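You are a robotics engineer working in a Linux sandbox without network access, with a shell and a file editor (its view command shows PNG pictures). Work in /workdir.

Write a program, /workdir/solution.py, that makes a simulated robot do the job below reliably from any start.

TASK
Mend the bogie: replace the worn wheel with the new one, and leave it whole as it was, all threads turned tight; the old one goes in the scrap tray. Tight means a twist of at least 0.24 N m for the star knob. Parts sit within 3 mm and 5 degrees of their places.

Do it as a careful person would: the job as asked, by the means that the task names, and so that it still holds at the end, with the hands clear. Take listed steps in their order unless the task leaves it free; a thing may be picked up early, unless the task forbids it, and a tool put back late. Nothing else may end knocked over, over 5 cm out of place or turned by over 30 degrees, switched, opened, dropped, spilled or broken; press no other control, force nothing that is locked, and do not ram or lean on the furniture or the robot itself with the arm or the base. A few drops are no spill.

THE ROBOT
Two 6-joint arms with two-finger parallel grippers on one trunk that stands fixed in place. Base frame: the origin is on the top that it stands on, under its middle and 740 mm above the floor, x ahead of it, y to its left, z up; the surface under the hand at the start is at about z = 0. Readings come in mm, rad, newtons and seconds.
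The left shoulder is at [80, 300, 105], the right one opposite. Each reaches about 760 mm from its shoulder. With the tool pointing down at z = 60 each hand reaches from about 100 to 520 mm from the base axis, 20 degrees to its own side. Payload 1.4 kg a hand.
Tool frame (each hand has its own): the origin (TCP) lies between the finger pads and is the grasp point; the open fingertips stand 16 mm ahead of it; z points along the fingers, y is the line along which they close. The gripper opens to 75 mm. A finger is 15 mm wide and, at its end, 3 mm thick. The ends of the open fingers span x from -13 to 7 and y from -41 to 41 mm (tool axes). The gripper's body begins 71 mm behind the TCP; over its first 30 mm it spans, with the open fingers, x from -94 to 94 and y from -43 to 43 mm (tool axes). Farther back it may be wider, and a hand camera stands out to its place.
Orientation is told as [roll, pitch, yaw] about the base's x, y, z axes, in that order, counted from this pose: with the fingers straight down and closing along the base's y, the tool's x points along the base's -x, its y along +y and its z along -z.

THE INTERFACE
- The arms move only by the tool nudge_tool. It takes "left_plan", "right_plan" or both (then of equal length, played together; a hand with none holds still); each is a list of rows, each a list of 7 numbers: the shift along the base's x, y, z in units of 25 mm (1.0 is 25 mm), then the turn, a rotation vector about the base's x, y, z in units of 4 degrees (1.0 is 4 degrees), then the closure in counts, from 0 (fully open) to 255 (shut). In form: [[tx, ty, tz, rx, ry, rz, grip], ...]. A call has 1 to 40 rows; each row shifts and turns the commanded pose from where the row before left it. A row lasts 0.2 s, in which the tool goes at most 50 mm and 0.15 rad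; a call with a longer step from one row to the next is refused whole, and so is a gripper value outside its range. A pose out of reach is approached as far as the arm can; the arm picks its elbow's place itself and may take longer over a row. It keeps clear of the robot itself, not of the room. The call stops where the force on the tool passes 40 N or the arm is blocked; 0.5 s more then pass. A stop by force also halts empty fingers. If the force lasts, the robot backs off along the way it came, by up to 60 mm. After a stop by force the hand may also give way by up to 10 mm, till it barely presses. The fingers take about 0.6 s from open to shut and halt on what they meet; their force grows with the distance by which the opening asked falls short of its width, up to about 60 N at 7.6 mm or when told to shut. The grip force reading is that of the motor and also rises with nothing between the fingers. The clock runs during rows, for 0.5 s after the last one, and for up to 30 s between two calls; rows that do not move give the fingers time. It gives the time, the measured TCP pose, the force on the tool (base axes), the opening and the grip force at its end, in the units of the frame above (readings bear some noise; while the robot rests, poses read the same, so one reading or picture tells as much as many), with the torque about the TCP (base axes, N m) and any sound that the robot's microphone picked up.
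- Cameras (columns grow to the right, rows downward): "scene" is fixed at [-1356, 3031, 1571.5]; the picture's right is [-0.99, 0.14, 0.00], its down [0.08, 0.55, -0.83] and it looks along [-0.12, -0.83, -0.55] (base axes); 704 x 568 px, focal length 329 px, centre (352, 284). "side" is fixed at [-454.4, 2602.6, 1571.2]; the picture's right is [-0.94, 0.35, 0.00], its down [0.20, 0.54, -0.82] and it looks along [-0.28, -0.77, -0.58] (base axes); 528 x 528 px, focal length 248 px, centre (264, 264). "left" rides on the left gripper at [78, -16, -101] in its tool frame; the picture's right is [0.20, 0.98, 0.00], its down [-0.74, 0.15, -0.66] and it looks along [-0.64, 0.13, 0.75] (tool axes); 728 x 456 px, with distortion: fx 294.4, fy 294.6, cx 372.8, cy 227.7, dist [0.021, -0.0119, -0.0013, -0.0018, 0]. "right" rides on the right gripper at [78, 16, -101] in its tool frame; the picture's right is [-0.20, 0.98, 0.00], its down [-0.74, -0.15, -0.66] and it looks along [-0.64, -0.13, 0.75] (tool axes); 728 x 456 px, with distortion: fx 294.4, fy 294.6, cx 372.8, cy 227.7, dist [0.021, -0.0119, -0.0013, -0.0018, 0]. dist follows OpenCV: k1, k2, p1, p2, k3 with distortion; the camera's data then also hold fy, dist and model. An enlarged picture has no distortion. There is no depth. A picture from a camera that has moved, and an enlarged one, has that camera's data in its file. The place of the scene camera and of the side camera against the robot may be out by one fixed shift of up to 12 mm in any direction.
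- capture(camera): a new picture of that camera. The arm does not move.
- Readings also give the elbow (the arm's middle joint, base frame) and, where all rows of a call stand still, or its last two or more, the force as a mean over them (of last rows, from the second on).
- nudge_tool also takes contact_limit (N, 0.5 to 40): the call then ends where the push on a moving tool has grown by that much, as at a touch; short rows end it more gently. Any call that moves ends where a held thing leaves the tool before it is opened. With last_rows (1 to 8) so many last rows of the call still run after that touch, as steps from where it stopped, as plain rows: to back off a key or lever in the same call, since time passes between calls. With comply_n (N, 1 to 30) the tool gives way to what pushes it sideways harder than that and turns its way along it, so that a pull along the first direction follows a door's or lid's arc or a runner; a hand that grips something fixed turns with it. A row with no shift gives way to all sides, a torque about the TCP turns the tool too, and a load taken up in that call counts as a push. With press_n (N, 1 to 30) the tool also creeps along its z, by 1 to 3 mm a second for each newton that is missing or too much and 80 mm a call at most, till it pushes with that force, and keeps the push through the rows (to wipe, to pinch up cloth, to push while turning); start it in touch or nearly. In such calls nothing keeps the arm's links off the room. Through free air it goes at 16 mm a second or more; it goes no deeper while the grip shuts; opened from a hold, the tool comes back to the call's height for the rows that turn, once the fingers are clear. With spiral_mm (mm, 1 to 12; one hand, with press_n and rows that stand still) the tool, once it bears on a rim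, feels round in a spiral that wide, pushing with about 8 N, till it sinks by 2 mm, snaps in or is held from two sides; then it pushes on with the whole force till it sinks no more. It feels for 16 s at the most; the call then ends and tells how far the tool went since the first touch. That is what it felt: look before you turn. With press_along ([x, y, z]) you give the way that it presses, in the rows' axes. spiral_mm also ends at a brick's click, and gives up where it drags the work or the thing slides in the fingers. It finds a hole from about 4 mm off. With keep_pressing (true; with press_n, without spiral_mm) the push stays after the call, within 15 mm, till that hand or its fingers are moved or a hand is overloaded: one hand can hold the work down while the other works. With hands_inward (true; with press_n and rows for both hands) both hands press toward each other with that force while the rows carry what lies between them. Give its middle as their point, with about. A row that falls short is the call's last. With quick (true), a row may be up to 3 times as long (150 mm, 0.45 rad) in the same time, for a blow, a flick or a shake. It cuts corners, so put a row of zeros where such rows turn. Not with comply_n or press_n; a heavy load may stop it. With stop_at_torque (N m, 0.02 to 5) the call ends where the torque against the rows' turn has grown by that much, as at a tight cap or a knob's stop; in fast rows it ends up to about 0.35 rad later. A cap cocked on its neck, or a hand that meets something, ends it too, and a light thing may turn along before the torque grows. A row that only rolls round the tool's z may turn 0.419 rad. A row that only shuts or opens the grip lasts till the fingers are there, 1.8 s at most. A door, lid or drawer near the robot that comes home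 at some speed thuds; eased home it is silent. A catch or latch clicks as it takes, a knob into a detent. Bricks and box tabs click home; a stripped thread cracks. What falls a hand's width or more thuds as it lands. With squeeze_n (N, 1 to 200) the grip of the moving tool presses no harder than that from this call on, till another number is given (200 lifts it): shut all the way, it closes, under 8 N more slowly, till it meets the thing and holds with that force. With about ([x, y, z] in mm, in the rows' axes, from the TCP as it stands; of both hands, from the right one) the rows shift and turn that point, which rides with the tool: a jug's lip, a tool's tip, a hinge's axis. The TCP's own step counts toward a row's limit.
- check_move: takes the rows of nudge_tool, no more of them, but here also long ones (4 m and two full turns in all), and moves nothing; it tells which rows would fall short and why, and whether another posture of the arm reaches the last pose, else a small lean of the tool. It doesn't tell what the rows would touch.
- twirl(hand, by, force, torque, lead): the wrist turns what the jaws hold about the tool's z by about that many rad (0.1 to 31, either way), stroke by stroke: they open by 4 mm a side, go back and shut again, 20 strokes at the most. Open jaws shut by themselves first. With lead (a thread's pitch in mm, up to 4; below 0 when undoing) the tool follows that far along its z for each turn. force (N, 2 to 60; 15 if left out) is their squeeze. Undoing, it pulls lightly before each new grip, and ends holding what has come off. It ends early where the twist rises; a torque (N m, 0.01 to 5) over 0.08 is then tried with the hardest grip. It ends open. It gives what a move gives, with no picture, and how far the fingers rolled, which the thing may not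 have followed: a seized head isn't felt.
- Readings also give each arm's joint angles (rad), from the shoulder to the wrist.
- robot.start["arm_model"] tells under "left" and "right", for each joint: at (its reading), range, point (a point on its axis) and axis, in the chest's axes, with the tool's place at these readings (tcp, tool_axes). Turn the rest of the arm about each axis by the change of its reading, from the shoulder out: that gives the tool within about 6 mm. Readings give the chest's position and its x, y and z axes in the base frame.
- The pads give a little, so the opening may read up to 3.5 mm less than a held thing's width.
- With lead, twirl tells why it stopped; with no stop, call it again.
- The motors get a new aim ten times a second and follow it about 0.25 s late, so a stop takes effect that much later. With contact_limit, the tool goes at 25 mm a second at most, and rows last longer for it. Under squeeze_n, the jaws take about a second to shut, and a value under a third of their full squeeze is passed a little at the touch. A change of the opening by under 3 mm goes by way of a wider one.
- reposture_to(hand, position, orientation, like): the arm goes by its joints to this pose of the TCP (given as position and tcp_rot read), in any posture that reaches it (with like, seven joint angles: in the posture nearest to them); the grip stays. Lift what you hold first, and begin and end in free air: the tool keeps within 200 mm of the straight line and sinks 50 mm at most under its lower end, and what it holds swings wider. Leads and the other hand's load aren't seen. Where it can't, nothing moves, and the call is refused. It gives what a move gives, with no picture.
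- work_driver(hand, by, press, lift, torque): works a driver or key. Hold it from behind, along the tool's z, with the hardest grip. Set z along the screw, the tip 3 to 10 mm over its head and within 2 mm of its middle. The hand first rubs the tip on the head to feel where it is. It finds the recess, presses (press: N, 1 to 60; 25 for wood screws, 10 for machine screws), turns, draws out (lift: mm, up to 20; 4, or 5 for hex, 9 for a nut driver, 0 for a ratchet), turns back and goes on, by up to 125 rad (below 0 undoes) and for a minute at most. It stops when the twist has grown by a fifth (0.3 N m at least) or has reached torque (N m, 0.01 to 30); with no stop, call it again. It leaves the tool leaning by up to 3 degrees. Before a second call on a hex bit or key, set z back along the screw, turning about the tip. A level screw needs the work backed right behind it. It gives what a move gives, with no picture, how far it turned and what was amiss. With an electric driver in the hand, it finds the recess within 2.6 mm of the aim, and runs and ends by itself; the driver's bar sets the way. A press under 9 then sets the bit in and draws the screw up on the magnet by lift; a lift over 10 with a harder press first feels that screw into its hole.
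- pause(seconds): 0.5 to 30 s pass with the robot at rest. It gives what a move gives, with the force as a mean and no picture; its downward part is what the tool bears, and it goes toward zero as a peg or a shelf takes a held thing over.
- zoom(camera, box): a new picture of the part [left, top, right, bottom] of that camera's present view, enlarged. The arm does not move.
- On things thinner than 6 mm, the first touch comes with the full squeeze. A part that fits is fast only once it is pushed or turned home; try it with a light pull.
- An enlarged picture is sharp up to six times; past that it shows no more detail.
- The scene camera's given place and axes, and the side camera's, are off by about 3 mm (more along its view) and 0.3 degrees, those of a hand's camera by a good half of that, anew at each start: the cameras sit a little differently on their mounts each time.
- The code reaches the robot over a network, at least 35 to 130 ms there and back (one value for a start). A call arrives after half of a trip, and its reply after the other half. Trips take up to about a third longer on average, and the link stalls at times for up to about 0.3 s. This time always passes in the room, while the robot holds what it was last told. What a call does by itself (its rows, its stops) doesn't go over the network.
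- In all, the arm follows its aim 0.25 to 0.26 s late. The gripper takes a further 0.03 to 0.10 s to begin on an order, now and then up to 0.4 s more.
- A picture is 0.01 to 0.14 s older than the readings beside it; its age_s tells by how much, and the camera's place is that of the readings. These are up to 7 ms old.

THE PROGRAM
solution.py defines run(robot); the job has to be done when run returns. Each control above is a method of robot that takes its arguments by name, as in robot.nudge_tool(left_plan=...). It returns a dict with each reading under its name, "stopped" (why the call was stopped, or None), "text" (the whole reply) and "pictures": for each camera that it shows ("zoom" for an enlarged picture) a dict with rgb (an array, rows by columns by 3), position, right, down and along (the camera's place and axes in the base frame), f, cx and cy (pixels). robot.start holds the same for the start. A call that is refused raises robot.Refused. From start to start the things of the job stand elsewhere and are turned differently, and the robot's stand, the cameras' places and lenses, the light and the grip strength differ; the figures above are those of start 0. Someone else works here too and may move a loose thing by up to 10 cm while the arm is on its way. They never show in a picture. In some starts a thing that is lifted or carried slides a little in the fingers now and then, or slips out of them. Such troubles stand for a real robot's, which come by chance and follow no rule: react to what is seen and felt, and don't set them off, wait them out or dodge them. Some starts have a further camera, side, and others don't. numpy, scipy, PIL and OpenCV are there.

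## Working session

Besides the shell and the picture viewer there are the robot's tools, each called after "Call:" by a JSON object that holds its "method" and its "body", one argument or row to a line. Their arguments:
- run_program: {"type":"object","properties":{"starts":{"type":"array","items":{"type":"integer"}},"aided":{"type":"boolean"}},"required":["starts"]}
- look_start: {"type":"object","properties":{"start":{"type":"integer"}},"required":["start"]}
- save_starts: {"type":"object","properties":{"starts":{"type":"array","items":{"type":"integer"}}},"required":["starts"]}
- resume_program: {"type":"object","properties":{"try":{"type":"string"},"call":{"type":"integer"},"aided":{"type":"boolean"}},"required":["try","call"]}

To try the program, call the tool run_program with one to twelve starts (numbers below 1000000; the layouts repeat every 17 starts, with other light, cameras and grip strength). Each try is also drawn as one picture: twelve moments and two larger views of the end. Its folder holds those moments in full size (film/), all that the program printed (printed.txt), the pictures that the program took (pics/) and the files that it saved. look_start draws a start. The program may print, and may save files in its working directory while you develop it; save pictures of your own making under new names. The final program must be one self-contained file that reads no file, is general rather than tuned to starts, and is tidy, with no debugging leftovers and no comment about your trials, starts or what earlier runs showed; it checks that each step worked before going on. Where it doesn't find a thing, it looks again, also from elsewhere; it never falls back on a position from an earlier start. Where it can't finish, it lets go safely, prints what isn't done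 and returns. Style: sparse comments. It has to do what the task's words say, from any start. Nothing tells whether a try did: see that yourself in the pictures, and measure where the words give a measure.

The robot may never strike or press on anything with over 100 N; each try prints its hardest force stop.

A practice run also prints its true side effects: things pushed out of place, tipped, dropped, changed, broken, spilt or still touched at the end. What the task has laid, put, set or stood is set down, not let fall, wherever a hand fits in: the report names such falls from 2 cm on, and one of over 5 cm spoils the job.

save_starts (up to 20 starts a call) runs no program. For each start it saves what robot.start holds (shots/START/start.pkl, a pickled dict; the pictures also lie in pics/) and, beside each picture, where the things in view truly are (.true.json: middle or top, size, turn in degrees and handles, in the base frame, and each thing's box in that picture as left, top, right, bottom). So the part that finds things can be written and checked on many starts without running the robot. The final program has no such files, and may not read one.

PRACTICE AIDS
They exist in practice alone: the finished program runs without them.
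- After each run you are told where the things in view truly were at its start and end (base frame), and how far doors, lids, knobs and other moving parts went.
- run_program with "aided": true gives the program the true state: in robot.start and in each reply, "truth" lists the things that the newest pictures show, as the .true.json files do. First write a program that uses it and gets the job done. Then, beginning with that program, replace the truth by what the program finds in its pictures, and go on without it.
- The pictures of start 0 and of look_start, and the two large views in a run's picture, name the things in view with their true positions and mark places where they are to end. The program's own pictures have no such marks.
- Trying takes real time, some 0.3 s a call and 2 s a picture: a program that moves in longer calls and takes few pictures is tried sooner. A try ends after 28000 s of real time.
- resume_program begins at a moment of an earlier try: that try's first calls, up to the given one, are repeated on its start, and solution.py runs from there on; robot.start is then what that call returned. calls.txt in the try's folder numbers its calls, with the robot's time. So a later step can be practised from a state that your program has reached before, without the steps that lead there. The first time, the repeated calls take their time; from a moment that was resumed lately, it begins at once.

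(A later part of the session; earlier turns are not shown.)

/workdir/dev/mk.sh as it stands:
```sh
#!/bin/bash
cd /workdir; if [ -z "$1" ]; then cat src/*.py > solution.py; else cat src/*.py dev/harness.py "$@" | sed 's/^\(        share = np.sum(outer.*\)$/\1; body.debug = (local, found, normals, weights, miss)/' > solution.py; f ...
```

```bash
cd /workdir; sed -n 1,400p src/e_job.py
```

```text
# ---------------------------------------------------------------- the job

NEAR_FINGERS, FINGERTIPS = [130, 0, 610, 300], [250, 130, 490, 280]
PITCH, THREAD, MOST_TURN, MOST_TRIES = 1.25, 7.5, 20 * np.pi, 9
TIGHT = 0.6  # N m as read, which leaves room for the wrist's friction over the 0.24 N m asked

# A grip is the pads' x and z on the part, the axis that they close along, and the width there.
# The first one is for working with the part, the others are for picking it up after a fall.
WHEEL_GRIPS = [(0, 16, 0, 52), (0, 13, 2, 26)]
KNOB_GRIPS = [(0, 12, 0, 34), (0, 7, 0, 34), (0, 8.5, 2, 17)]
GUARD_GRIPS = ([(0, 21, 0, 32), (0, 21, 1, 14), (0, 7, 1, 26), (0, 13, 2, 26)]
               + [(x, 5, axis, width) for x in (-32, 32, -58, 58) for axis, width in ((1, 26), (2, 10))])
# Ways in which a part may have slid between the pads, in the tool frame.
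SLIDES = [pose(PADS + (x, 0, z), rot((0, tilt, 0))) @ pose(-PADS)
          for x, z, tilt in product((0, -9, 9), (5, 13), (0, -0.35, 0.35))]


class Part(Body):
    """A loose thing."""

    def __init__(self, name, solids, seat=None, grips=((0, 0, 0, 0),), two_faced=False):
        super().__init__(solids, seat)
        self.name, self.seat, self.grips, self.two_faced = name, seat, grips, two_faced
        _, self.grip, _, self.width = grips[0]
        self.points = np.vstack([s.edges[::4, :3] for s in solids] + [s.corners.mean(0) * (1, 1, 0) for s in solids])
        self.size = np.ptp(self.points, axis=0)
        self.round = self.size[0] < 2 * self.size[1]
        self.lobe_turns = (0, 0.35, -0.35) if solids[0].colour == BLACK else (0,)
        self.fallen, self.missed, self.lean, self.free_thread = False, [], 0.0, 0.0

    @property
    def middle(self):
        return apply(self.pose, UP * self.size / 2)

    def foot(self, place):
        return apply(place, self.points)[:, 2].min()

    @property
    def ground(self):
        """The table's height, as told by the part if it lies there."""
        foot = self.foot(self.pose)
        return foot if foot < 8 else 0.0

    def across(self, tool):
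        """The width between the pads, with the tool at this pose."""
        local = inv(self.pose) @ tool
        closing = np.abs(local[:3, 1])
        if self.round:
            closing[0] = norm(closing[:2])
        return min((norm(apply(local, PADS) - (x, 0, z)) - 100 * closing[axis], width)
                   for x, z, axis, width in self.grips)[1]

    def on_stud(self):
        return (self.seat is not None and norm(self.xy - self.seat[:2, 3]) < 4
                and self.pose[2, 3] < STUD_TOP - 2 and tilt_of(self.pose) < 0.2)

    def over_seat(self):
        return self.pose[2, 3] - self.seat[2, 3]

    def screw_by(self, angle):
        rise = angle * PITCH / (2 * np.pi)
        self.pose = self.pose @ flat(0, 0, np.clip(rise, -self.over_seat(), THREAD - self.over_seat()), angle)
        self.free_thread += rise

    def resting(self, xy, axes):
        """The pose on the table, turned like this, with the middle over a point."""
        return pose((*(xy[:2] - axes[:2, 2] * self.size[2] / 2), -(self.points @ axes[2]).min()), axes)

    def attitudes(self, yaw):
        """The ways in which it may lie."""
        tips = [rot(UP * turn) for turn in self.lobe_turns]
        if self.fallen and self.round:
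            tips += [FINGERS_DOWN @ tip for tip in tips]
            tips += [rot(rot(UP * k * np.pi / 3) @ (tilt, 0, 0)) for k in range(6) for tilt in (0.6, np.pi / 2)]
        elif self.fallen:
            tips = [rot((0, pitch, 0)) @ rot((k * np.pi / 2, 0, 0)) for k in range(4) for pitch in (0, 0.3, -0.3)]
        return rot(UP * yaw) @ tips

    def above(self, tool, gap):
        """The tool's pose, raised till the fingertips are this far over the part."""
        return raised(tool, self.corners()[:, 2].max() + gap - apply(tool, UP * 16)[2])


class Job:
    def __init__(self, robot):
        self.arms = [Arm(robot, "left"), Arm(robot, "right")]
        self.fixed, self.parts, self.leaflets = [], [], []
        self.trunk = Body(robot_shape(), np.eye(4))
        self.cells = np.mgrid[-100:800:10, -700:700:10, 0:1].reshape(3, -1).T.astype(float)
        self.bare = np.zeros(len(self.cells), bool)

    def things(self, but=None):
        return self.fixed + [part for part in self.parts if part is not but and part.pose is not None]

    # ------------------------------------------------------------ seeing

    def look(self, arm, box=None):
        """Takes a picture, and corrects the arm by where the bogie's frame is in it."""
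        arm.residue = np.zeros(6)
        view, origin = arm.picture(box), pose(arm.tool[:3, 3])
        bogie, others = joined(self.fixed, origin), self.things()[len(self.fixed):]
        reaches = (12, 6, 4, 2.5) if arm.calibrated else (30, 20, 12, 6, 3)
        if track(view, bogie, others + [view.hand], arm.uncertainty()[1], reaches) > 0.5:
            arm.correct(origin @ inv(bogie.pose) @ arm.tool, bogie.spread)
            arm.locate(view).anchored = True
        if arm.held:
            arm.held.pose = arm.tool @ arm.hold
        if arm.calibrated or view.anchored:
            pixels, bodies = view.project(self.cells), self.things() + [view.hand, self.trunk] + self.leaflets
            seen = view.shows(pixels)
            seen[seen] = cast(bodies, view.camera[:3, 3], view.rays(pixels[seen]))[3] < 0
            self.bare[seen] = view.chance(pixels[seen], MAT) > 0.5
        return view

    def confirm(self, arm, part, spread, box=NEAR_FINGERS):
        """Moves a part to where a new picture shows it, if that is near where it is thought to be."""
        def fitted(places):
            guesses = [Body(part.solids, place) for place in places]
            return best_fit(view, guesses, self.things(part) + [view.hand], spread, (24, 12, 6, 4, 2.5))

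        view, held = self.look(arm, box), part is arm.held
        body, score = fitted(part.pose @ flat(0, 0, 0, turn) for turn in ((0,) if held else part.lobe_turns))
        if held and score < 0.55:
            slid, slid_score = fitted(arm.tool @ slide @ arm.hold for slide in SLIDES)
            if slid_score > max(score + 0.12, 0.35):
                body, score = fitted([slid.pose])
        edge_on = abs(unit(view.camera[:3, 3] - part.pose[:3, 3]) @ part.pose[:3, 2]) < 0.55
        if score < (0.18 if edge_on else 0.35):
            return False
        part.pose = body.pose
        return True

    def landed(self, part, place, way):
        """Where a part comes to rest on the table or on another thing, coming along a way from above."""
        points, things = apply(place, part.points), self.things(part)
        shifts = [way * (z - points[:, 2].min()) / way[2] for z in range(80, -1, -4)]
        free = [clearance(points + shift, things) > -2 for shift in shifts[1:]]
        return shifted(place, shifts[(free + [False]).index(False)])

    def guesses(self, view, part, near, others):
        """Poses for a part: where it was, on its stud, and on each patch of its colour in a picture."""
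        places, last_yaw = [], 0.0
        if part.pose is not None and part.seat is not None:
            last_yaw = np.arctan2(part.pose[1, 0], part.pose[0, 0])
            places = [part.pose, flat(*part.seat[:3, 3] + UP * THREAD * (part in self.knobs), last_yaw)]
        height, lengths = 0.6 * part.size[2], (0.5 * part.size[0], 2.4 * part.size[0])
        for middle, yaw in footprints(view, part.solids[0].colour, height, lengths, others):
            if near is None or norm(middle - near[:2]) < 60 + near[2]:
                for axes in part.attitudes(last_yaw + wrap(yaw - last_yaw, np.pi)):
                    place = part.resting(middle, axes)
                    higher = self.landed(part, place, np.r_[middle, height] - view.camera[:3, 3])
                    places += [place, higher] if higher[2, 3] > place[2, 3] + 6 else [place]
        return places

    def find(self, view, part, near=None):
        """Looks for a part all over a picture, or near a point in it: lying flat, and failing that, tipped up."""
        def likely(place):
            leaning = -5 < clearance(apply(place, part.points), self.things(part)) < 6
            steady = abs(wrap(tilt_of(place), np.pi / 2)) < (0.2 if part.round else 0.45)
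            gap = min(part.foot(place), 0 if leaning else np.inf)
            return (1 if tilt_of(place) < 0.2 else 0.9 if steady else 0.8 if leaning else 0.4) / (1 + (gap / 25) ** 2)

        others, best, best_score = self.things(part) + [view.hand, self.trunk] + self.leaflets, None, 0.45
        places = self.guesses(view, part, near, others)
        for tipped, spread in enumerate((doubt(20, 20, 6, 0.02, 0.02, 0.4), doubt(12, 12, 12, 0.2, 0.2, 0.3))):
            guesses = [Body(part.solids, place) for place in places if (abs(place[2, 2]) < 0.99) == tipped]
            body, score = best_fit(view, guesses, others, spread, (20, 12, 6, 4, 2.5), likely)
            if body and part in self.knobs:
                guesses = [Body(part.solids, body.pose @ flat(0, 0, 0, turn)) for turn in part.lobe_turns]
                body, score = best_fit(view, guesses, others, spread, (5, 4, 2.5), likely)
            if score > best_score:
                best, best_score = body, score
        if best:
            sight = best.pose[:3, 3] - view.camera[:3, 3]
            part.pose = shifted(best.pose, sight / sight[2] * max(0, -part.foot(best.pose)))
            if part.two_faced and part.pose[2, 2] < 0:
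                part.pose = part.pose @ pose(UP * part.size, FINGERS_DOWN)
        return best is not None

    def examine(self, arm, part):
        """Tells whether a look from close by shows how a fallen part lies."""
        bearing = arm.bearing(part.middle)
        for spin in (0, 1.2, -1.2):
            target = part.above(arm.outward(bearing, np.clip(arm.reach(part.middle) + 25, 150, 450), 0, spin), 50)
            target = raised(target, self.headroom(arm, target, 0))
            if self.passable(arm, target):
                self.travel(arm, target)
                if self.find(self.look(arm), part, part.middle):
                    part.fallen = False
                    return True
        return False

    def lookouts(self, arm):
        """Poses near the shoulder from which the hand's camera sees the table."""
        bearings = np.array([-0.2, -1.0, -1.6, 0.6]) * np.sign(arm.shoulder[1])
        return ([arm.leaned(arm.outward(b, 194, 230), 0.4) for b in bearings]
                + [arm.outward(b, 160, 150) for b in bearings[[3, 0, 1, 2]]])

    def over_bogie(self, arm):
        middle = self.fixed[0].xy
        reach = min(arm.reach(middle) - 10, 340)
        return [arm.outward(arm.bearing(middle) - 0.12 * spin, reach, 130, spin) for spin in (0, 1.2, -1.2)]

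    def retire(self, arm):
        if arm.calibrated and norm(between(arm.tool, arm.parked)[:3]) > 25:
            self.travel(arm, arm.parked)

    def make_room(self, arm):
        for other in self.arms:
            if other is not arm:
                self.retire(other)

    def ready(self, arm):
        """Gets the other arm out of the way, and calibrates this one if it is new to the work."""
        self.make_room(arm)
        if not arm.calibrated:
            self.unfold(arm)
            self.calibrate(arm)

    def calibrate(self, arm):
        """Learns an arm's flaws from three close views of the bogie, and gives these."""
        views = []
        for target in self.over_bogie(arm):
            self.travel(arm, target)
            views.append(self.look(arm))
        arm.calibrated = True
        if not any(view.anchored for view in views):
            raise Failed(f"the {arm.side} hand doesn't see the bogie")
        return views

    def unfold(self, arm):
        """Draws the hand in from its start, and learns from the fingertips how its camera sits."""
        arm.move(arm.outward(0, 180, 155))
        for bearing in (0.6, -1.2, 0):
            arm.move(arm.outward(bearing * np.sign(arm.shoulder[1]), 170, 155))
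            view = arm.picture(FINGERTIPS)
            if track(view, view.hand, [], doubt(1.6, 1.6, 1.6, 0.003, 0.003, 0.003), (24, 16, 8, 4, 2.5)) > 0.55:
                arm.mount = inv(view.hand.pose) @ view.camera
                return

    def first_sight(self):
        """Looks round till the arm nearest to the bogie sees it. Gives that arm, its picture and the bogie."""
        for arm in self.arms:
            self.unfold(arm)
            for target in self.lookouts(arm):
                arm.move(target)
                view = arm.picture()
                body, score = find_bogie(view)
                if score > 0.45 and all(arm.reach(body.xy) < other.reach(body.xy) + 50 for other in self.arms):
                    return arm, view, body
            arm.move(arm.parked)
        raise Lost("the bogie isn't to be found")

    def survey(self):
        """Finds the bogie and the things round it."""
        arm, view, body = self.first_sight()
        # The readings err mostly by a turn about the TCP, so the bogie is levelled about that point.
        level = shifted(arm.tool, (0, 0, 0), np.cross(body.pose[:3, 2], UP)) @ inv(arm.tool) @ body.pose
        B = flat(*level[:2, 3], 0, yaw_of(level))
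        arm.correct(B @ inv(body.pose) @ arm.tool, doubt(4, 4, 4, 0.015, 0.015, 0.015))
        self.fixed = [Body(body.solids, B)]
        views = [arm.locate(view)] + self.calibrate(arm)
        side, (place, score) = worn_side(views[1:], B), find_leaflet(views, B)
        self.leaflets = [Body(leaflet_shape(), place)] * bool(score > 0.45)
        self.fixed = [Body(frame_shape(), B), Body(wheel_shape(ORANGE), B @ flat(-side * STUD_X, 0, WHEEL_SEAT))]
        axle = B @ flat(side * STUD_X, 0, WHEEL_SEAT)
        self.worn = Part("worn wheel", wheel_shape(BROWN), axle, WHEEL_GRIPS, two_faced=True)
        self.new = Part("new wheel", wheel_shape(ORANGE), axle, WHEEL_GRIPS, two_faced=True)
        self.guard = Part("guard", guard_shape(), B @ flat(0, 0, GUARD_SEAT), GUARD_GRIPS)
        self.knobs = [Part(name, knob_shape(), B @ flat(s * STUD_X, 0, KNOB_SEAT), KNOB_GRIPS)
                      for name, s in (("right knob", 1), ("left knob", -1))]
        self.tray = Part("scrap tray", tray_shape())
        self.new.pose = None
        self.parts = [self.worn, self.new, self.guard, self.tray] + self.knobs
        # The leaflet stands behind the bogie, so an arm that would come from there stays at rest.
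        helpers = [one for one in self.arms if one is not arm and apply(inv(B), np.r_[one.shoulder, 0])[1] < 200]
        self.arm, self.arms, self.trunk.pose = arm, [arm] + helpers, arm.base
        self.search(self.new, self.tray)

    def search(self, *parts):
        """Looks for parts from where the hand is, then from all round, with each hand, and at last lying anyhow."""
        missing = list(parts)
        for arm in self.arms + [self.arm]:
            self.ready(arm)
            for target in [None] + self.over_bogie(arm)[:1] + self.lookouts(arm) + self.over_bogie(arm)[1:]:
                if target is not None:
                    self.travel(arm, target)
                view = self.look(arm)
                missing = [part for part in missing
                           if not self.find(view, part) or part.fallen and not self.examine(arm, part)]
                if not missing:
                    return self.ready(self.arm)
            for part in missing:
                part.fallen = part is not self.tray
        raise Lost(f"the {missing[0].name} isn't to be found")

    def check_hold(self, arm):
        if arm.width < min(13, arm.held.across(arm.tool) - 5):
            part, arm.held = arm.held, None
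            part.pose, part.fallen = self.landed(part, part.pose, -UP), True
            raise Failed(f"the {part.name} isn't in the fingers")

    def inspect_hold(self, arm):
        """Measures how the part lies in the fingers, and tells whether it is seen there."""
        self.check_hold(arm)
        seen = self.confirm(arm, arm.held, doubt(4, 4, 4, 0.08, 0.08, 0.2))
        arm.hold = inv(arm.tool) @ arm.held.pose
        return seen

    def check_squareness(self, arm):
        if not (self.inspect_hold(arm) and arm.holds_squarely()):
            raise Failed(f"the {arm.held.name} has slid in the fingers")

    # ------------------------------------------------------------ moving things

    def headroom(self, arm, tool, floor):
        """How much higher than at this pose the hand and its load pass over all things."""
        points, things, rise = apply(tool, hand_points(arm.width)), self.things(arm.held), 0
        if arm.held:
            points = np.vstack([points, apply(tool @ arm.hold, arm.held.points)])
        while points[:, 2].min() + rise < floor or clearance(points + UP * rise, things) < 17:
            rise += 3
        return rise

    def way(self, arm, target):
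        """Poses that lead to a target over all things between. A load stays as low as it can."""
        poses = [arm.tool] + [arm.truly(q)[0] for q in arm.route([target], 20, 0.3)]
        floor = (39 if arm.held else 105) * (norm(between(arm.tool, target) * (1, 1, 0, 0, 0, 80)) > 40)
        heights, rises = np.array([(T[2, 3], self.headroom(arm, T, floor)) for T in poses]).T
        needed = maximum_filter1d((heights + rises) * (rises > 0), 3)
        needed = np.minimum(np.maximum.accumulate(needed), np.maximum.accumulate(needed[::-1])[::-1])
        poses = list(map(raised, poses, np.maximum(needed - heights, 0)))
        gaps = [clearance(apply(T, hand_points(WIDE_OPEN)), self.leaflets) for T in poses + [target]]
        if min(gaps) < min(8, gaps[0] - 3):
            raise Failed("the leaflet is in the way")
        return poses[:1] + poses + poses[-1:] + [target]

    def passable(self, arm, target, *further):
        try:
            return arm.clears_robot(*self.way(arm, target), *further)
        except Failed:
            return False

    def travel(self, arm, target):
        arrived = arm.move(*self.way(arm, target), quick=arm.held is None)
        if arm.held:
            self.check_hold(arm)
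        if not arrived:
            raise Failed("the arm was stopped on its way")

    def easiest(self, arm, choices, part):
        """Of (cost, pose) choices for the tool, the cheapest that is in reach and keeps the hand and the arm clear."""
        things, rated = self.things(part) + [self.trunk] + self.leaflets, []
        lowest = -4 if arm.held else part.ground + 2
        for cost, target in choices:
            points = apply(target, hand_points(part.across(arm.tool if arm.held else target) + 14))
            gap = clearance(points, things) if points[:, 2].min() > lowest else 0
            if gap > 0:
                rated.append((cost + 8 * max(0, 14 - gap), target))
        for _, target in sorted(rated, key=lambda choice: choice[0]):
            if arm.posture(target, lean=0.04) is not None and self.passable(arm, raised(target, 25), target):
                return target
        raise Failed(f"the {arm.side} hand can't get to where the {part.name} is or has to go")

    def grasp(self, arm, part, least_lean=0.0):
        """The best pose from which an arm can take a part: as square to it as the table and its neighbours allow."""
        upright, bearing, choices = tilt_of(part.pose) < 0.15, arm.bearing(part.middle), []
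        axes = rot(UP * yaw_of(part.pose)) if upright else part.pose[:3, :3]
        if part.round:
            level = rot(UP * bearing)[:, 1] if abs(axes[2, 2]) > 0.99 else unit(np.cross(UP, axes[:, 2]))
            axes = np.c_[level, np.cross(axes[:, 2], level), axes[:, 2]]
        tilts = [(slant, 0) for slant in np.arange(-8, 9) / 10] + [(0, least_lean + k / 10) for k in range(4 * upright)]
        for rank, (aside, height, axis, width) in enumerate(part.grips):
            hand = hand_points(width + 14)
            for turn, (slant, lean) in product(np.arange(0, 20, 1 if part.round else 10) * np.pi / 10, tilts):
                y = rot(axes[:, axis - 1] * turn) @ axes[:, axis]
                if abs(y[2]) > 0.6:
                    continue
                z = unit(y * y[2] - UP)
                R = np.c_[np.cross(y, z), y, z] @ rot((0, slant, 0))
                T = arm.leaned(pose(apply(part.pose, (aside, 0, height)) - R @ PADS, R), lean)
                T = raised(T, np.clip(part.ground + 3 - apply(T, hand)[:, 2].min(), 0, 8))
                if R[2, 2] < -0.65 and clearance(apply(T, hand), [part]) > 1:
                    skew = np.arccos(np.clip(-T[:3, 2] @ axes[:, 2], -1, 1))
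                    cost = 400 * (rank > 0) + 300 * abs(skew - least_lean) + 100 * abs(y[2]) + 100 * (lean < least_lean)
                    cost += abs(wrap(yaw_of(T) - bearing)) * (10 + 200 * lean) + 6 * abs(aside)
                    cost += 150 * sum(norm(between(T, missed)[3:]) < 0.35 for missed in part.missed)
                    if axis:
                        cost += 900 * abs(T[:3, 2] @ axes[:, 0])
                    elif not part.round:
                        # From the side that lets it go back the same way round.
                        spin_at_seat = yaw_of(part.seat) + turn - np.pi / 2 - self.arm.bearing(part.seat[:3, 3])
                        cost += 80 * abs(wrap(spin_at_seat))
                    choices.append((cost, T))
        return self.easiest(arm, choices, part)

    def lean_for(self, arm, part, place):
        """How far the fingers must lean to bring a part to a place."""
```

```bash
cd /workdir; sed -n 400,780p src/e_job.py
```

```text
        """How far the fingers must lean to bring a part to a place."""
        height = place[2] + part.grip + PADS[2]
        for lean in np.arange(0, 1, 0.1):
            spins = (0, 1.6) if lean == 0 else (0,)
            poses = [fingers_down(place[:2], height, arm.bearing(place) + spin) for spin in spins]
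            if any(arm.posture(arm.leaned(T, lean)) is not None for T in poses):
                return lean
        raise Failed(f"the place for the {part.name} is out of reach")

    def approach(self, part):
        """Brings the better placed hand just over a part. Gives that hand, unless the part has been moved."""
        before = part.pose
        arms = [arm for arm in self.arms if arm is self.arm or arm.reach(part.xy) < 430 and not part.on_stud()]
        if self.arm.reach(part.xy) > max(400, self.arms[-1].reach(part.xy)) and not part.on_stud():
            arms = self.arms[::-1]
        for arm in arms:
            try:
                self.make_room(arm)
                grasp = self.grasp(arm, part)
                break
            except Failed:
                if arm is arms[-1]:
                    raise
        self.ready(arm)
        self.travel(arm, part.above(grasp, 22))
        if not self.confirm(arm, part, doubt(8, 8, 7, 0.03, 0.03, 0.3)):
            return self.search(part)
        return arm if norm(between(before, part.pose)[:3]) < 15 else None

    def reach_down(self, arm, part, grasp, *way, **options):
        """Brings the fingers down on both sides of a part, as wide open as the room allows."""
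        across = part.across(grasp)
        room = clearance(apply(grasp, hand_points(across + 14)), self.things(part))
        opening = min(across + np.clip(room + 7, 13, 22), WIDE_OPEN)
        arm.move(*way, raised(grasp, 10), grasp, opening=opening, **options)
        for _ in range(3):
            if norm(between(grasp, arm.tool) * (1, 1, 1, 30, 30, 30)) < 7.5 and arm.settle(grasp):
                return
            arm.move(part.above(arm.tool, 9), part.above(grasp, 9))
            arm.settle(part.above(grasp, 9))
            arm.move(grasp, stride=5)
        part.missed.append(grasp)
        raise Failed(f"the fingers don't get round the {part.name}")

    def pick(self, arm, part, lean=0.0):
        grasp = self.grasp(arm, part, lean)
        self.reach_down(arm, part, grasp, *self.way(arm, part.above(grasp, 18))[1:-1])
        arm.follow([arm.q], opening=0, touching=True)
        if abs(arm.width - part.across(arm.tool)) > 6:
            raise Failed(f"the fingers haven't shut on the {part.name}")
        if not self.lift(arm, part) and tilt_of(part.pose) > 0.15:
            arm.move(grasp, stride=5, touching=True)
            self.release(arm)
            part.fallen, part.missed = True, part.missed + [grasp]
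            raise Failed(f"the {part.name} has turned in the fingers")
        part.missed = []

    def lift(self, arm, part):
        """Lifts what the fingers have shut on clear of the table or its stud; lets go of what doesn't come."""
        arm.held, arm.hold = part, inv(arm.tool) @ part.pose
        self.check_hold(arm)
        rise = max(self.headroom(arm, arm.tool, 14), (STUD_TOP + 12 - part.pose[2, 3]) * part.on_stud())
        target, on_stud = raised(arm.tool, rise), part.on_stud()
        arm.move(target, stride=8, touching=True)
        if on_stud and target[2, 3] - arm.tool[2, 3] > 9:
            arm.held = None
            raise Failed(f"the {part.name} doesn't come free")
        return self.inspect_hold(arm)

    def release(self, arm):
        """Opens, rises, and tells whether the part is seen to have stayed."""
        part, arm.held = arm.held, None
        arm.move(raised(arm.tool, max(30, STUD_TOP + 28 - arm.tool[2, 3] if part.on_stud() else 0)),
                 stride=15, opening=min(arm.width + 15, WIDE_OPEN))
        return self.confirm(arm, part, doubt(4, 4, 3, 0.03, 0.03, 0.2))

    def set_down(self, arm, target):
        part, place = arm.held, target @ arm.hold
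        self.travel(arm, raised(target, 14))
        self.inspect_hold(arm)
        would_be = target @ arm.hold
        target = shifted(target, (*(place[:2, 3] - would_be[:2, 3]), part.foot(place) - part.foot(would_be)))
        arm.move(raised(target, -3), stride=5, touching=True)
        if arm.tool[2, 3] - target[2, 3] > 16:
            self.bare[norm(self.cells - place[:3, 3]) < 40] = False
            raise Failed(f"the {part.name} doesn't come down")
        if not self.release(arm) or tilt_of(part.pose) > 0.15:
            part.fallen = True
            if not self.examine(arm, part):
                self.search(part)

    def stances(self, arm):
        """The held part's attitudes, as nearly upright as the table lets the hand bring it, with their costs."""
        def cost(axes):
            return 300 * tilt_of(axes) + 900 * abs(axes[2, 0]) * (not arm.held.round)

        held, found = FINGERS_DOWN @ arm.hold[:3, :3], []
        for limit in (0.65, 0.8):
            if tilt_of(held) < limit + 0.04:
                return found + [(0, rot(UP * yaw_of(arm.held.pose)))]
            best = min(rot(circle(limit, 0, 72)) @ held, key=cost)
            found.append((cost(best), best))
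        return found

    def free_spot(self, arm):
        """A pose that sets the held part on bare mat, with room around it and well within the working arm's reach."""
        part, choices, stances = arm.held, [], self.stances(arm)
        things = self.things(part) + [self.trunk]
        spots = self.cells[self.bare & (apply(inv(self.fixed[0].pose), self.cells)[:, 1] < 0)]
        costs = 0.8 * norm(spots[:, :2] - part.xy)
        costs += (1 if arm.holds_squarely() else 3) * np.maximum(0, 200 - norm(spots))
        for one in {arm, self.arm}:
            reach = one.reach(spots)
            costs += 2.5 * np.abs(reach - np.clip(reach, 200 if part.round else 250, 340))
            costs += 20 * np.maximum(0, 185 - reach)
        for i in np.argsort(costs):
            covered = self.cells[~self.bare & (norm(self.cells - spots[i]) < 100)]
            for (cost, axes), turn in product(stances, np.arange(12) * np.pi / 6):
                place = part.resting(spots[i], rot(UP * turn) @ axes)
                target = place @ inv(arm.hold)
                spin = abs(wrap(yaw_of(target) - arm.bearing(spots[i])))
                if spin < 2 and not np.all(np.abs(apply(inv(place), covered)) < part.size / 2 + 10, axis=1).any():
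                    room = clearance(apply(place, part.points), things)
                    if room > 25:
                        choices.append((costs[i] + cost + 15 * spin + 4 * max(0, 40 - room), target))
            if len(choices) > 800:
                break
        return self.easiest(arm, choices, part)

    # ------------------------------------------------------------ the knobs' threads

    def on_knob(self, knob, spin, lift=0.0):
        xy = knob.seat[:2, 3]
        upright = fingers_down(xy, knob.pose[2, 3] + knob.grip + lift, self.arm.bearing(xy)) @ pose(-PADS)
        return flat(*xy, 0, spin) @ flat(*-xy) @ self.arm.leaned(upright, knob.lean)

    def spin(self, knob):
        return wrap(yaw_of(self.arm.tool) - self.arm.bearing(knob.xy))

    def stroke(self, knob, sense):
        """Picks the lean at which the hand can swing round a knob, and gives the ends of that swing.

        It begins where the fingers come down clear of the guard's grip block."""
        spins, block = sense * np.linspace(-2.3, 2.3, 93), Body(self.guard.solids[1:2], self.guard.seat)
        hand = hand_points(knob.width + 13)
        for knob.lean in np.arange(0, 0.4, 0.04):
            reached = np.array([self.arm.posture(self.on_knob(knob, spin, 25)) is not None for spin in spins])
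            if reached[np.abs(spins) < 1.2].all():
                spins = spins[reached]
                gaps = [clearance(apply(self.on_knob(knob, spin, -knob.over_seat()), hand), [block]) for spin in spins]
                return spins[np.argmax(0.7 * np.minimum(gaps, 4.5) - sense * spins)], spins[-1]
        raise Failed(f"the {knob.name} is out of reach")

    def regrip(self, knob, spin):
        """Opens, swings back over the knob and comes down on it again."""
        way = [self.on_knob(knob, s, 20) for s in (self.spin(knob), spin, spin, spin)]
        self.reach_down(self.arm, knob, self.on_knob(knob, spin), *way, quick=True)

    def turn(self, knob, spin, lean_on=0.0, pull=0.0, **options):
        """Shuts on the knob and turns it along its thread, aiming lean_on mm too low, and pull mm up at the end."""
        arm, start = self.arm, self.spin(knob)
        spins = np.linspace(start, spin, int(abs(spin - start) / 0.33) + 2)[1:]
        way = [self.on_knob(knob, s, (s - start) * PITCH / (2 * np.pi) - lean_on) for s in spins]
        done = arm.move(*way, raised(way[-1], pull), opening=0 if arm.opening else None, touching=True, **options)
        if abs(arm.width - knob.width) > 6:
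            raise Failed(f"the fingers have lost the {knob.name}")
        knob.screw_by(self.spin(knob) - start)
        return done

    def gauge(self, knob):
        """Measures from above how high a knob stands on its stud."""
        self.travel(self.arm, self.on_knob(knob, np.clip(self.spin(knob), -1.2, 1.2), 29))
        if not self.confirm(self.arm, knob, doubt(1, 1, 4, 0.02, 0.02, 0.5)):
            raise Failed(f"the {knob.name} isn't seen on its stud")
        knob.pose = flat(*knob.seat[:2, 3], max(knob.pose[2, 3], KNOB_SEAT), yaw_of(knob.pose))

    def unscrew(self, knob):
        first, last = self.stroke(knob, 1)
        self.gauge(knob)
        for _ in np.arange(0, MOST_TURN, last - first):
            self.regrip(knob, first)
            before = self.arm.tool[2, 3]
            self.turn(knob, last, pull=11, quick=True)
            rise = self.arm.tool[2, 3] - before
            if rise > 5.5:
                knob.pose = raised(knob.pose, rise - 1)
                return self.lift(self.arm, knob)
        raise Failed(f"the {knob.name} doesn't come off")

    def tighten(self, knob):
        """Runs a knob down, fast only where its thread is known to be free, then twists it tight in small steps."""
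        arm = self.arm
        self.fit(knob)
        first, last = self.stroke(knob, -1)
        self.gauge(knob)
        for _ in np.arange(0, MOST_TURN, first - last):
            self.regrip(knob, first)
            self.turn(knob, last, lean_on=1.5, quick=bool(knob.free_thread > 1.2), stop_at_torque=0.25)
            while arm.torque[2] < TIGHT and self.spin(knob) > last + 0.2:
                here, ahead = (arm.route([self.on_knob(knob, self.spin(knob) - by)])[-1] for by in (0, 0.1))
                if not arm.send([arm.aim + ahead - here]):
                    raise Failed(f"the hand was stopped on the {knob.name}")
                knob.screw_by(-0.1)
            if arm.torque[2] >= TIGHT:
                # The fingers open under the twist, so that nothing turns the knob back.
                arm.send([arm.aim] * 2, opening=knob.width + 14)
                arm.move(raised(arm.tool, 29))
                self.gauge(knob)
                if knob.over_seat() > 2:
                    raise Failed(f"the {knob.name} binds before it is home")
                return
        raise Failed(f"the {knob.name} doesn't come tight")

    # ------------------------------------------------------------ the steps

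    def take(self, part, lean=0.0):
        """Gets a part squarely into the working hand, first bringing it over or standing it up if need be."""
        if part in self.knobs and part.on_stud():
            return self.unscrew(part)
        for _ in range(9):
            arm = self.approach(part)
            if arm:
                self.pick(arm, part, lean * (arm is self.arm))
                if arm is self.arm and arm.holds_squarely(lean):
                    return
                self.set_down(arm, self.free_spot(arm))
        raise Failed(f"the {part.name} can't be taken squarely")

    def lay_aside(self, part):
        if part.pose[2, 3] > 10 or clearance(apply(part.pose, part.points), self.fixed) < 5:
            self.take(part)
            self.set_down(self.arm, self.free_spot(self.arm))

    def in_tray(self, part):
        x, y, z = apply(inv(self.tray.pose), part.middle)
        return max(abs(x), abs(y)) < 50 and z < 35

    def scrap(self, part):
        arm, tray = self.arm, self.tray
        if self.in_tray(part):
            return
        self.take(part, self.lean_for(arm, part, np.r_[tray.xy + 20 * unit(arm.shoulder - tray.xy), 10]))
        for _ in range(4):
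            yaw, before = yaw_of(part.pose) + arm.bearing(tray.xy) - yaw_of(arm.tool), tray.pose
            choices = [(np.hypot(x, y) + 15 * abs(spin), flat(*apply(tray.pose, (x, y, 4)), yaw + spin) @ inv(arm.hold))
                       for x, y in product(range(-26, 27, 13), repeat=2) for spin in np.linspace(-1.6, 1.6, 9)]
            target = self.easiest(arm, choices, part)
            self.travel(arm, raised(target, 45))
            if not self.confirm(arm, tray, doubt(12, 12, 6, 0.02, 0.02, 0.1), None):
                self.search(tray)
            elif norm(between(before, tray.pose)[:3]) < 5:
                self.set_down(arm, target)
                break
        if arm.held or not self.in_tray(part):
            raise Failed(f"the {part.name} isn't in the tray")

    def line_up(self, part, rim, tolerance):
        """Trims the hand till a picture shows that a dip of the shoulder will bring the part to this pose."""
        arm, seen = self.arm, False
        for _ in range(25):
            point = arm.hold[:3, 3]
            height = part.pose[2, 3] - rim[2, 3]
            miss = between(arm.truly(arm.dipped(point, height))[0] @ arm.hold, rim)[[0, 1, 5]] * (1, 1, not part.round)
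            size = max(norm(miss[:2]), abs(miss[2]) * 70)
            if size > 4 or not 1 < height < 8.5:
                arm.move(raised(rim, 4.5) @ inv(arm.hold))
            elif size > tolerance + 0.15 * seen:
                arm.follow([arm.q + arm.by_wrist(point, *miss)])
            elif seen:
                return
            else:
                self.inspect_hold(arm)
            seen = size <= tolerance and 1 < height < 8.5

    def ease_over(self, part, rim, tolerance):
        """Gets the held part's hole past the end of a stud or axle, trying again a little aside where it sits up."""
        arm = self.arm
        arm.move(raised(rim, 4.5) @ inv(arm.hold), stride=6)
        self.check_squareness(arm)
        for k in range(10):
            aside = 0.45 * np.sqrt(k) * np.array([np.cos(2.4 * k), np.sin(2.4 * k)])
            self.line_up(part, rim @ flat(*aside, 0, 0.005 * np.sin(1.3 * k)), tolerance)
            hover = arm.q
            arm.follow([arm.dipped(arm.hold[:3, 3], part.pose[2, 3] - rim[2, 3] + 7.5)], touching=True)
            self.check_hold(arm)
            if part.pose[2, 3] < rim[2, 3] - 3:
                return
            arm.follow([hover])
        raise Failed(f"the {part.name} doesn't go over its stud")

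    def fit(self, part):
        """Slides a part down over its stud or studs."""
        arm = self.arm
        depth = THREAD if part in self.knobs else 0.0
        if part.on_stud() and part.over_seat() < depth + 2.5:
            return
        self.take(part)
        rim = raised(part.seat, STUD_TOP - part.seat[2, 3])
        if part.round:
            start = yaw_of(part.pose) - yaw_of(rim) + arm.bearing(rim[:3, 3]) - yaw_of(arm.tool)
            turns = [(10 * abs(spin - 0.3), start + spin) for spin in np.linspace(-2, 2, 21)]
        else:
            turns = [(0, 0), (300, np.pi)]
        choices = [(cost + 400 * lean, arm.leaned(rim @ flat(0, 0, 12, turn) @ inv(arm.hold), lean))
                   for cost, turn in turns for lean in (0, 0.05, 0.1)]
        target = self.easiest(arm, choices, part)
        rim = flat(*rim[:3, 3], yaw_of(target @ arm.hold))
        self.travel(arm, raised(target, 8))
        self.check_squareness(arm)
        self.ease_over(part, rim, 0.9 if part is self.new else 0.4)
        if part is self.new:
            self.ease_over(part, raised(rim, GUARD_SEAT - STUD_TOP), 0.4)
        arm.move(raised(rim, part.seat[2, 3] + depth - 3 - STUD_TOP) @ inv(arm.hold), stride=5, touching=True)
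        self.check_hold(arm)
        if part.over_seat() > depth + 4:
            raise Failed(f"the {part.name} doesn't go all the way down")
        part.free_thread = depth
        if not (self.release(arm) and part.on_stud() and part.over_seat() < depth + 2.5):
            raise Failed(f"the {part.name} doesn't sit in its place")

    def clear_hand(self, arm):
        """After a mishap, sets down what a hand holds, then opens and raises it."""
        if arm.held:
            self.lift(arm, arm.held)
            self.set_down(arm, self.free_spot(arm))
        if arm.tool[2, 3] < 105 or arm.opening < 25:
            arm.move(raised(arm.tool, max(0, 115 - arm.tool[2, 3])), stride=15,
                     opening=np.clip(arm.width + 14, 48, WIDE_OPEN))

    def attempt(self, step, part):
        for tried in range(MOST_TRIES):
            try:
                if tried:
                    for arm in self.arms:
                        self.clear_hand(arm)
                    part.fallen |= not part.on_stud()
                    self.search(part)
                return step(part)
            except Failed as error:
                if tried == MOST_TRIES - 1 or isinstance(error, Lost):
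                    raise
                print(f"Trying again: {error}.")

    def steps(self):
        return ([(self.lay_aside, part, f"take off the {part.name}") for part in self.knobs + [self.guard]]
                + [(self.scrap, self.worn, "put the worn wheel in the scrap tray")]
                + [(self.fit, part, f"fit the {part.name}") for part in [self.new, self.guard] + self.knobs[::-1]]
                + [(self.tighten, knob, f"screw the {knob.name} tight") for knob in self.knobs])

    def leave(self):
        """Ends with both hands empty and away from the work."""
        for arm in self.arms:
            for tries_left in range(2, -1, -1):
                try:
                    if arm.held and not tries_left:
                        drop = arm.held.pose[2, 3] - self.landed(arm.held, arm.held.pose, -UP)[2, 3]
                        arm.move(raised(arm.tool, -max(drop, 0)), stride=5, touching=True)
                        self.release(arm)
                    self.clear_hand(arm)
                    self.retire(arm)
                    break
                except Exception as error:
                    print(f"While clearing the {arm.side} hand: {error}.")


def run(robot):
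    job, steps = Job(robot), []
    try:
        job.survey()
        steps = job.steps()
        while steps:
            job.attempt(*steps[0][:2])
            steps.pop(0)
        print("Done: the new wheel is in, both knobs are tight and the worn wheel is in the scrap tray.")
    except Exception as error:
        print(f"Stopped: {error}. Not done:", "; ".join(words for _, _, words in steps) or "the whole job")
    job.leave()
```

```bash
cd /workdir; dev/mk.sh; awk 'length>120' solution.py; wc -l solution.py; python3 /tmp/unused.py; grep -n "open(\|pickle\|truth\|debug" solution.py; cp solution.py /tmp/sol_042.py; rm -rf /tmp/src_042; cp -r src /tmp/src_042
```

```text
1566 solution.py
unused def run
unused arg lookouts self
unused arg unfold self
unused arg lean_for self
unused arg stances self
```

Call:
{"method": "run_program", "body": {
  "starts": [3000,3001,3002,3003,3004,3005,3006,3007,3008,3009,3010,3011]
}}

```text
start 3000: the program ran to its end; ended at 699 s after 299 calls; force stops 0; side effects: none; picture: runs/042_start3000/film.png
truly, at the start (base frame, mm): wheel middle [394.0, 169.0, 38.0], turned -135.0 degrees; wheel middle [61.0, -140.0, 13.0], turned -81.0 degrees; wheel guard middle [360.0, 135.0, 65.0], turned -135.0 degrees; star knob middle [394.0, 169.0, 70.0], turned -135.0 degrees; scrap tray top [558.0, 333.0, 4.0], turned -135.0 degrees; scrap tray middle [558.0, 333.0, 18.0], turned -135.0 degrees; leaflet middle [638.0, 0.0, 133.0], turned -147.0 degrees
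truly, at the end (base frame, mm): wheel middle [394.0, 169.0, 38.0], turned -135.0 degrees; wheel middle [326.0, 101.0, 38.0], turned 5.0 degrees; wheel guard middle [360.0, 136.0, 65.0], turned -135.0 degrees; star knob middle [394.0, 169.0, 70.0], turned -157.0 degrees; star knob middle [326.0, 101.0, 70.0], turned -164.0 degrees; scrap tray middle [558.0, 333.0, 18.0], turned -135.0 degrees
Done: the new wheel is in, both knobs are tight and the worn wheel is in the scrap tray.

start 3001: the program ran to its end; ended at 676 s after 276 calls; force stops 0; side effects: none; picture: runs/042_start3001/film.png
truly, at the start (base frame, mm): wheel middle [259.0, 248.0, 38.0], turned -90.0 degrees; wheel guard middle [259.0, 200.0, 65.0], turned -90.0 degrees; star knob middle [259.0, 248.0, 70.0], turned -90.0 degrees; star knob middle [259.0, 152.0, 70.0], turned -90.0 degrees; worn wheel middle [259.0, 152.0, 38.0], turned -90.0 degrees; scrap tray top [259.0, 480.0, 4.0], turned -90.0 degrees; leaflet middle [496.0, 166.0, 133.0], turned -72.0 degrees; scrap tray middle [259.0, 480.0, 18.0], turned -90.0 degrees
truly, at the end (base frame, mm): wheel middle [259.0, 248.0, 38.0], turned -90.0 degrees; wheel middle [259.0, 152.0, 38.0], turned -83.0 degrees; wheel guard middle [259.0, 200.0, 65.0], turned -90.0 degrees; star knob middle [259.0, 248.0, 70.0], turned -66.0 degrees; star knob middle [259.0, 152.0, 70.0], turned -155.0 degrees; worn wheel middle [258.0, 481.0, 17.0], turned -34.0 degrees; scrap tray top [259.0, 480.0, 4.0], turned -90.0 degrees; scrap tray middle [259.0, 480.0, 18.0], turned -90.0 degrees; leaflet middle [496.0, 166.0, 133.0], turned -72.0 degrees
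Done: the new wheel is in, both knobs are tight and the worn wheel is in the scrap tray.

start 3002: the program ran to its end; ended at 770 s after 349 calls; force stops 0; side effects: none; picture: runs/042_start3002/film.png
truly, at the start (base frame, mm): scrap tray middle [259.0, 430.0, 18.0], turned -90.0 degrees; leaflet middle [519.0, 17.0, 133.0], turned -89.0 degrees
truly, at the end (base frame, mm): wheel middle [259.0, 198.0, 38.0], turned -90.0 degrees; wheel middle [259.0, 102.0, 38.0], turned -68.0 degrees; wheel guard middle [259.0, 150.0, 65.0], turned -90.0 degrees; star knob middle [259.0, 198.0, 70.0], turned -152.0 degrees; star knob middle [259.0, 102.0, 70.0], turned -91.0 degrees; worn wheel middle [260.0, 431.0, 17.0], turned -53.0 degrees; scrap tray top [259.0, 430.0, 4.0], turned -90.0 degrees; scrap tray middle [259.0, 430.0, 18.0], turned -90.0 degrees
Done: the new wheel is in, both knobs are tight and the worn wheel is in the scrap tray.

start 3003: the program ran to its end; ended at 714 s after 367 calls; force stops 0; side effects: none; picture: runs/042_start3003/film.png
truly, at the start (base frame, mm): wheel middle [309.0, 298.0, 38.0], turned -90.0 degrees; wheel guard middle [309.0, 250.0, 65.0], turned -90.0 degrees; star knob middle [309.0, 298.0, 70.0], turned -90.0 degrees; leaflet middle [570.0, 316.0, 133.0], turned -103.0 degrees; scrap tray middle [309.0, 530.0, 18.0], turned -90.0 degrees
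truly, at the end (base frame, mm): wheel middle [309.0, 298.0, 38.0], turned -90.0 degrees; wheel middle [309.0, 202.0, 38.0], turned -154.0 degrees; wheel guard middle [309.0, 251.0, 65.0], turned -89.0 degrees; star knob middle [309.0, 298.0, 70.0], turned -2.0 degrees; star knob middle [309.0, 202.0, 70.0], turned -52.0 degrees; worn wheel middle [310.0, 530.0, 17.0], turned -25.0 degrees; scrap tray middle [309.0, 530.0, 18.0], turned -90.0 degrees; leaflet middle [570.0, 316.0, 133.0], turned -103.0 degrees
Done: the new wheel is in, both knobs are tight and the worn wheel is in the scrap tray.

start 3004: the program ran to its end; ended at 698 s after 290 calls; force stops 0; side effects: none; picture: runs/042_start3004/film.png
truly, at the start (base frame, mm): wheel middle [418.0, -126.0, 13.0], turned -4.0 degrees; scrap tray top [309.0, 430.0, 4.0], turned -90.0 degrees; leaflet middle [583.0, 262.0, 133.0], turned -90.0 degrees; scrap tray middle [309.0, 430.0, 18.0], turned -90.0 degrees
truly, at the end (base frame, mm): wheel middle [309.0, 198.0, 38.0], turned -90.0 degrees; wheel middle [309.0, 102.0, 38.0], turned 114.0 degrees; wheel guard middle [309.0, 150.0, 65.0], turned -90.0 degrees; star knob middle [309.0, 198.0, 70.0], turned -108.0 degrees; star knob middle [309.0, 102.0, 70.0], turned 171.0 degrees; worn wheel middle [309.0, 431.0, 17.0], turned -44.0 degrees; scrap tray top [309.0, 430.0, 4.0], turned -90.0 degrees; scrap tray middle [309.0, 430.0, 18.0], turned -90.0 degrees; leaflet middle [583.0, 262.0, 133.0], turned -90.0 degrees
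Done: the new wheel is in, both knobs are tight and the worn wheel is in the scrap tray.

start 3005: the program ran to its end; ended at 780 s after 341 calls; force stops 0; side effects: none; picture: runs/042_start3005/film.png
truly, at the start (base frame, mm): wheel middle [209.0, 198.0, 38.0], turned -90.0 degrees; wheel guard middle [209.0, 150.0, 65.0], turned -90.0 degrees; scrap tray top [209.0, 430.0, 4.0], turned -90.0 degrees; leaflet middle [494.0, 202.0, 133.0], turned -83.0 degrees; scrap tray middle [209.0, 430.0, 18.0], turned -90.0 degrees
truly, at the end (base frame, mm): wheel middle [209.0, 198.0, 38.0], turned -90.0 degrees; wheel middle [209.0, 102.0, 38.0], turned -118.0 degrees; wheel guard middle [209.0, 150.0, 65.0], turned -90.0 degrees; star knob middle [209.0, 198.0, 70.0], turned -29.0 degrees; star knob middle [209.0, 102.0, 70.0], turned -151.0 degrees; worn wheel middle [208.0, 430.0, 17.0], turned -35.0 degrees; scrap tray top [209.0, 430.0, 4.0], turned -90.0 degrees; scrap tray middle [209.0, 430.0, 18.0], turned -90.0 degrees; leaflet middle [494.0, 202.0, 133.0], turned -83.0 degrees
Done: the new wheel is in, both knobs are tight and the worn wheel is in the scrap tray.

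start 3006: the program ran to its end; ended at 692 s after 303 calls; force stops 0; side effects: none; picture: runs/042_start3006/film.png
truly, at the start (base frame, mm): wheel middle [309.0, 298.0, 38.0], turned -90.0 degrees; wheel middle [275.0, 62.0, 13.0], turned -157.0 degrees; wheel guard middle [309.0, 250.0, 65.0], turned -90.0 degrees; star knob middle [309.0, 298.0, 70.0], turned -90.0 degrees; scrap tray top [309.0, 530.0, 4.0], turned -90.0 degrees; leaflet middle [577.0, 147.0, 133.0], turned -74.0 degrees; scrap tray middle [309.0, 530.0, 18.0], turned -90.0 degrees
truly, at the end (base frame, mm): wheel middle [309.0, 298.0, 38.0], turned -90.0 degrees; wheel middle [309.0, 202.0, 38.0], turned -119.0 degrees; wheel guard middle [309.0, 250.0, 65.0], turned -90.0 degrees; star knob middle [309.0, 298.0, 70.0], turned -70.0 degrees; star knob middle [309.0, 202.0, 70.0], turned -72.0 degrees; worn wheel middle [308.0, 529.0, 17.0], turned -32.0 degrees; scrap tray top [309.0, 530.0, 4.0], turned -90.0 degrees; scrap tray middle [309.0, 530.0, 18.0], turned -90.0 degrees
Done: the new wheel is in, both knobs are tight and the worn wheel is in the scrap tray.

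start 3007: the program ran to its end; ended at 692 s after 303 calls; force stops 0; side effects: none; picture: runs/042_start3007/film.png
truly, at the start (base frame, mm): wheel middle [309.0, 248.0, 38.0], turned -90.0 degrees; scrap tray top [309.0, 480.0, 4.0], turned -90.0 degrees; leaflet middle [570.0, 230.0, 133.0], turned -101.0 degrees; scrap tray middle [309.0, 480.0, 18.0], turned -90.0 degrees
truly, at the end (base frame, mm): wheel middle [309.0, 248.0, 38.0], turned -90.0 degrees; wheel middle [309.0, 152.0, 38.0], turned -118.0 degrees; wheel guard middle [309.0, 201.0, 65.0], turned -91.0 degrees; star knob middle [309.0, 248.0, 70.0], turned -56.0 degrees; star knob middle [309.0, 152.0, 70.0], turned -134.0 degrees; worn wheel middle [309.0, 481.0, 17.0], turned -27.0 degrees; scrap tray top [309.0, 480.0, 4.0], turned -90.0 degrees; scrap tray middle [309.0, 480.0, 18.0], turned -90.0 degrees; leaflet middle [570.0, 230.0, 133.0], turned -101.0 degrees
Trying again: the guard isn't in the fingers.
Done: the new wheel is in, both knobs are tight and the worn wheel is in the scrap tray.

start 3008: the simulator could not run this start; take another

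start 3009: the program ran to its end; ended at 743 s after 298 calls; force stops 0; side effects: none; picture: runs/042_start3009/film.png
truly, at the start (base frame, mm): leaflet middle [536.0, 202.0, 133.0], turned -93.0 degrees; scrap tray middle [259.0, 480.0, 18.0], turned -90.0 degrees
truly, at the end (base frame, mm): wheel middle [259.0, 248.0, 38.0], turned -90.0 degrees; wheel middle [259.0, 152.0, 38.0], turned 105.0 degrees; wheel guard middle [259.0, 200.0, 65.0], turned -91.0 degrees; star knob middle [259.0, 248.0, 70.0], turned -26.0 degrees; star knob middle [259.0, 152.0, 70.0], turned -134.0 degrees; worn wheel middle [259.0, 479.0, 17.0], turned -32.0 degrees; scrap tray middle [259.0, 480.0, 18.0], turned -90.0 degrees; leaflet middle [536.0, 202.0, 133.0], turned -93.0 degrees
Done: the new wheel is in, both knobs are tight and the worn wheel is in the scrap tray.

start 3010: the program ran to its end; ended at 670 s after 278 calls; force stops 0; side effects: none; picture: runs/042_start3010/film.png
truly, at the start (base frame, mm): scrap tray top [259.0, 530.0, 4.0], turned -90.0 degrees; leaflet middle [494.0, 207.0, 133.0], turned -106.0 degrees; scrap tray middle [259.0, 530.0, 18.0], turned -90.0 degrees
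truly, at the end (base frame, mm): wheel middle [259.0, 298.0, 38.0], turned -90.0 degrees; wheel guard middle [259.0, 250.0, 65.0], turned -91.0 degrees; star knob middle [259.0, 298.0, 70.0], turned 58.0 degrees; worn wheel middle [257.0, 529.0, 17.0], turned -14.0 degrees; scrap tray top [259.0, 530.0, 4.0], turned -90.0 degrees; scrap tray middle [259.0, 530.0, 18.0], turned -90.0 degrees; leaflet middle [494.0, 207.0, 133.0], turned -106.0 degrees
Done: the new wheel is in, both knobs are tight and the worn wheel is in the scrap tray.

start 3011: the program ran to its end; ended at 773 s after 310 calls; force stops 0; side effects: none; picture: runs/042_start3011/film.png
truly, at the start (base frame, mm): wheel middle [448.0, 91.0, 38.0], turned 180.0 degrees; wheel middle [25.0, 109.0, 13.0], turned -112.0 degrees; wheel guard middle [400.0, 91.0, 65.0], turned -180.0 degrees; star knob middle [448.0, 91.0, 70.0], turned -180.0 degrees; worn wheel middle [352.0, 91.0, 38.0], turned 180.0 degrees; leaflet middle [427.0, -123.0, 133.0], turned -171.0 degrees; scrap tray middle [680.0, 91.0, 18.0], turned -180.0 degrees
truly, at the end (base frame, mm): wheel middle [448.0, 91.0, 38.0], turned 180.0 degrees; wheel middle [352.0, 91.0, 38.0], turned -148.0 degrees; wheel guard middle [400.0, 91.0, 65.0], turned 179.0 degrees; star knob middle [448.0, 91.0, 70.0], turned -69.0 degrees; star knob middle [352.0, 91.0, 70.0], turned 152.0 degrees; worn wheel middle [675.0, 88.0, 17.0], turned -162.0 degrees; scrap tray top [684.0, 90.0, 4.0], turned -180.0 degrees; leaflet middle [427.0, -123.0, 133.0], turned -171.0 degrees
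Done: the new wheel is in, both knobs are tight and the worn wheel is in the scrap tray.
```

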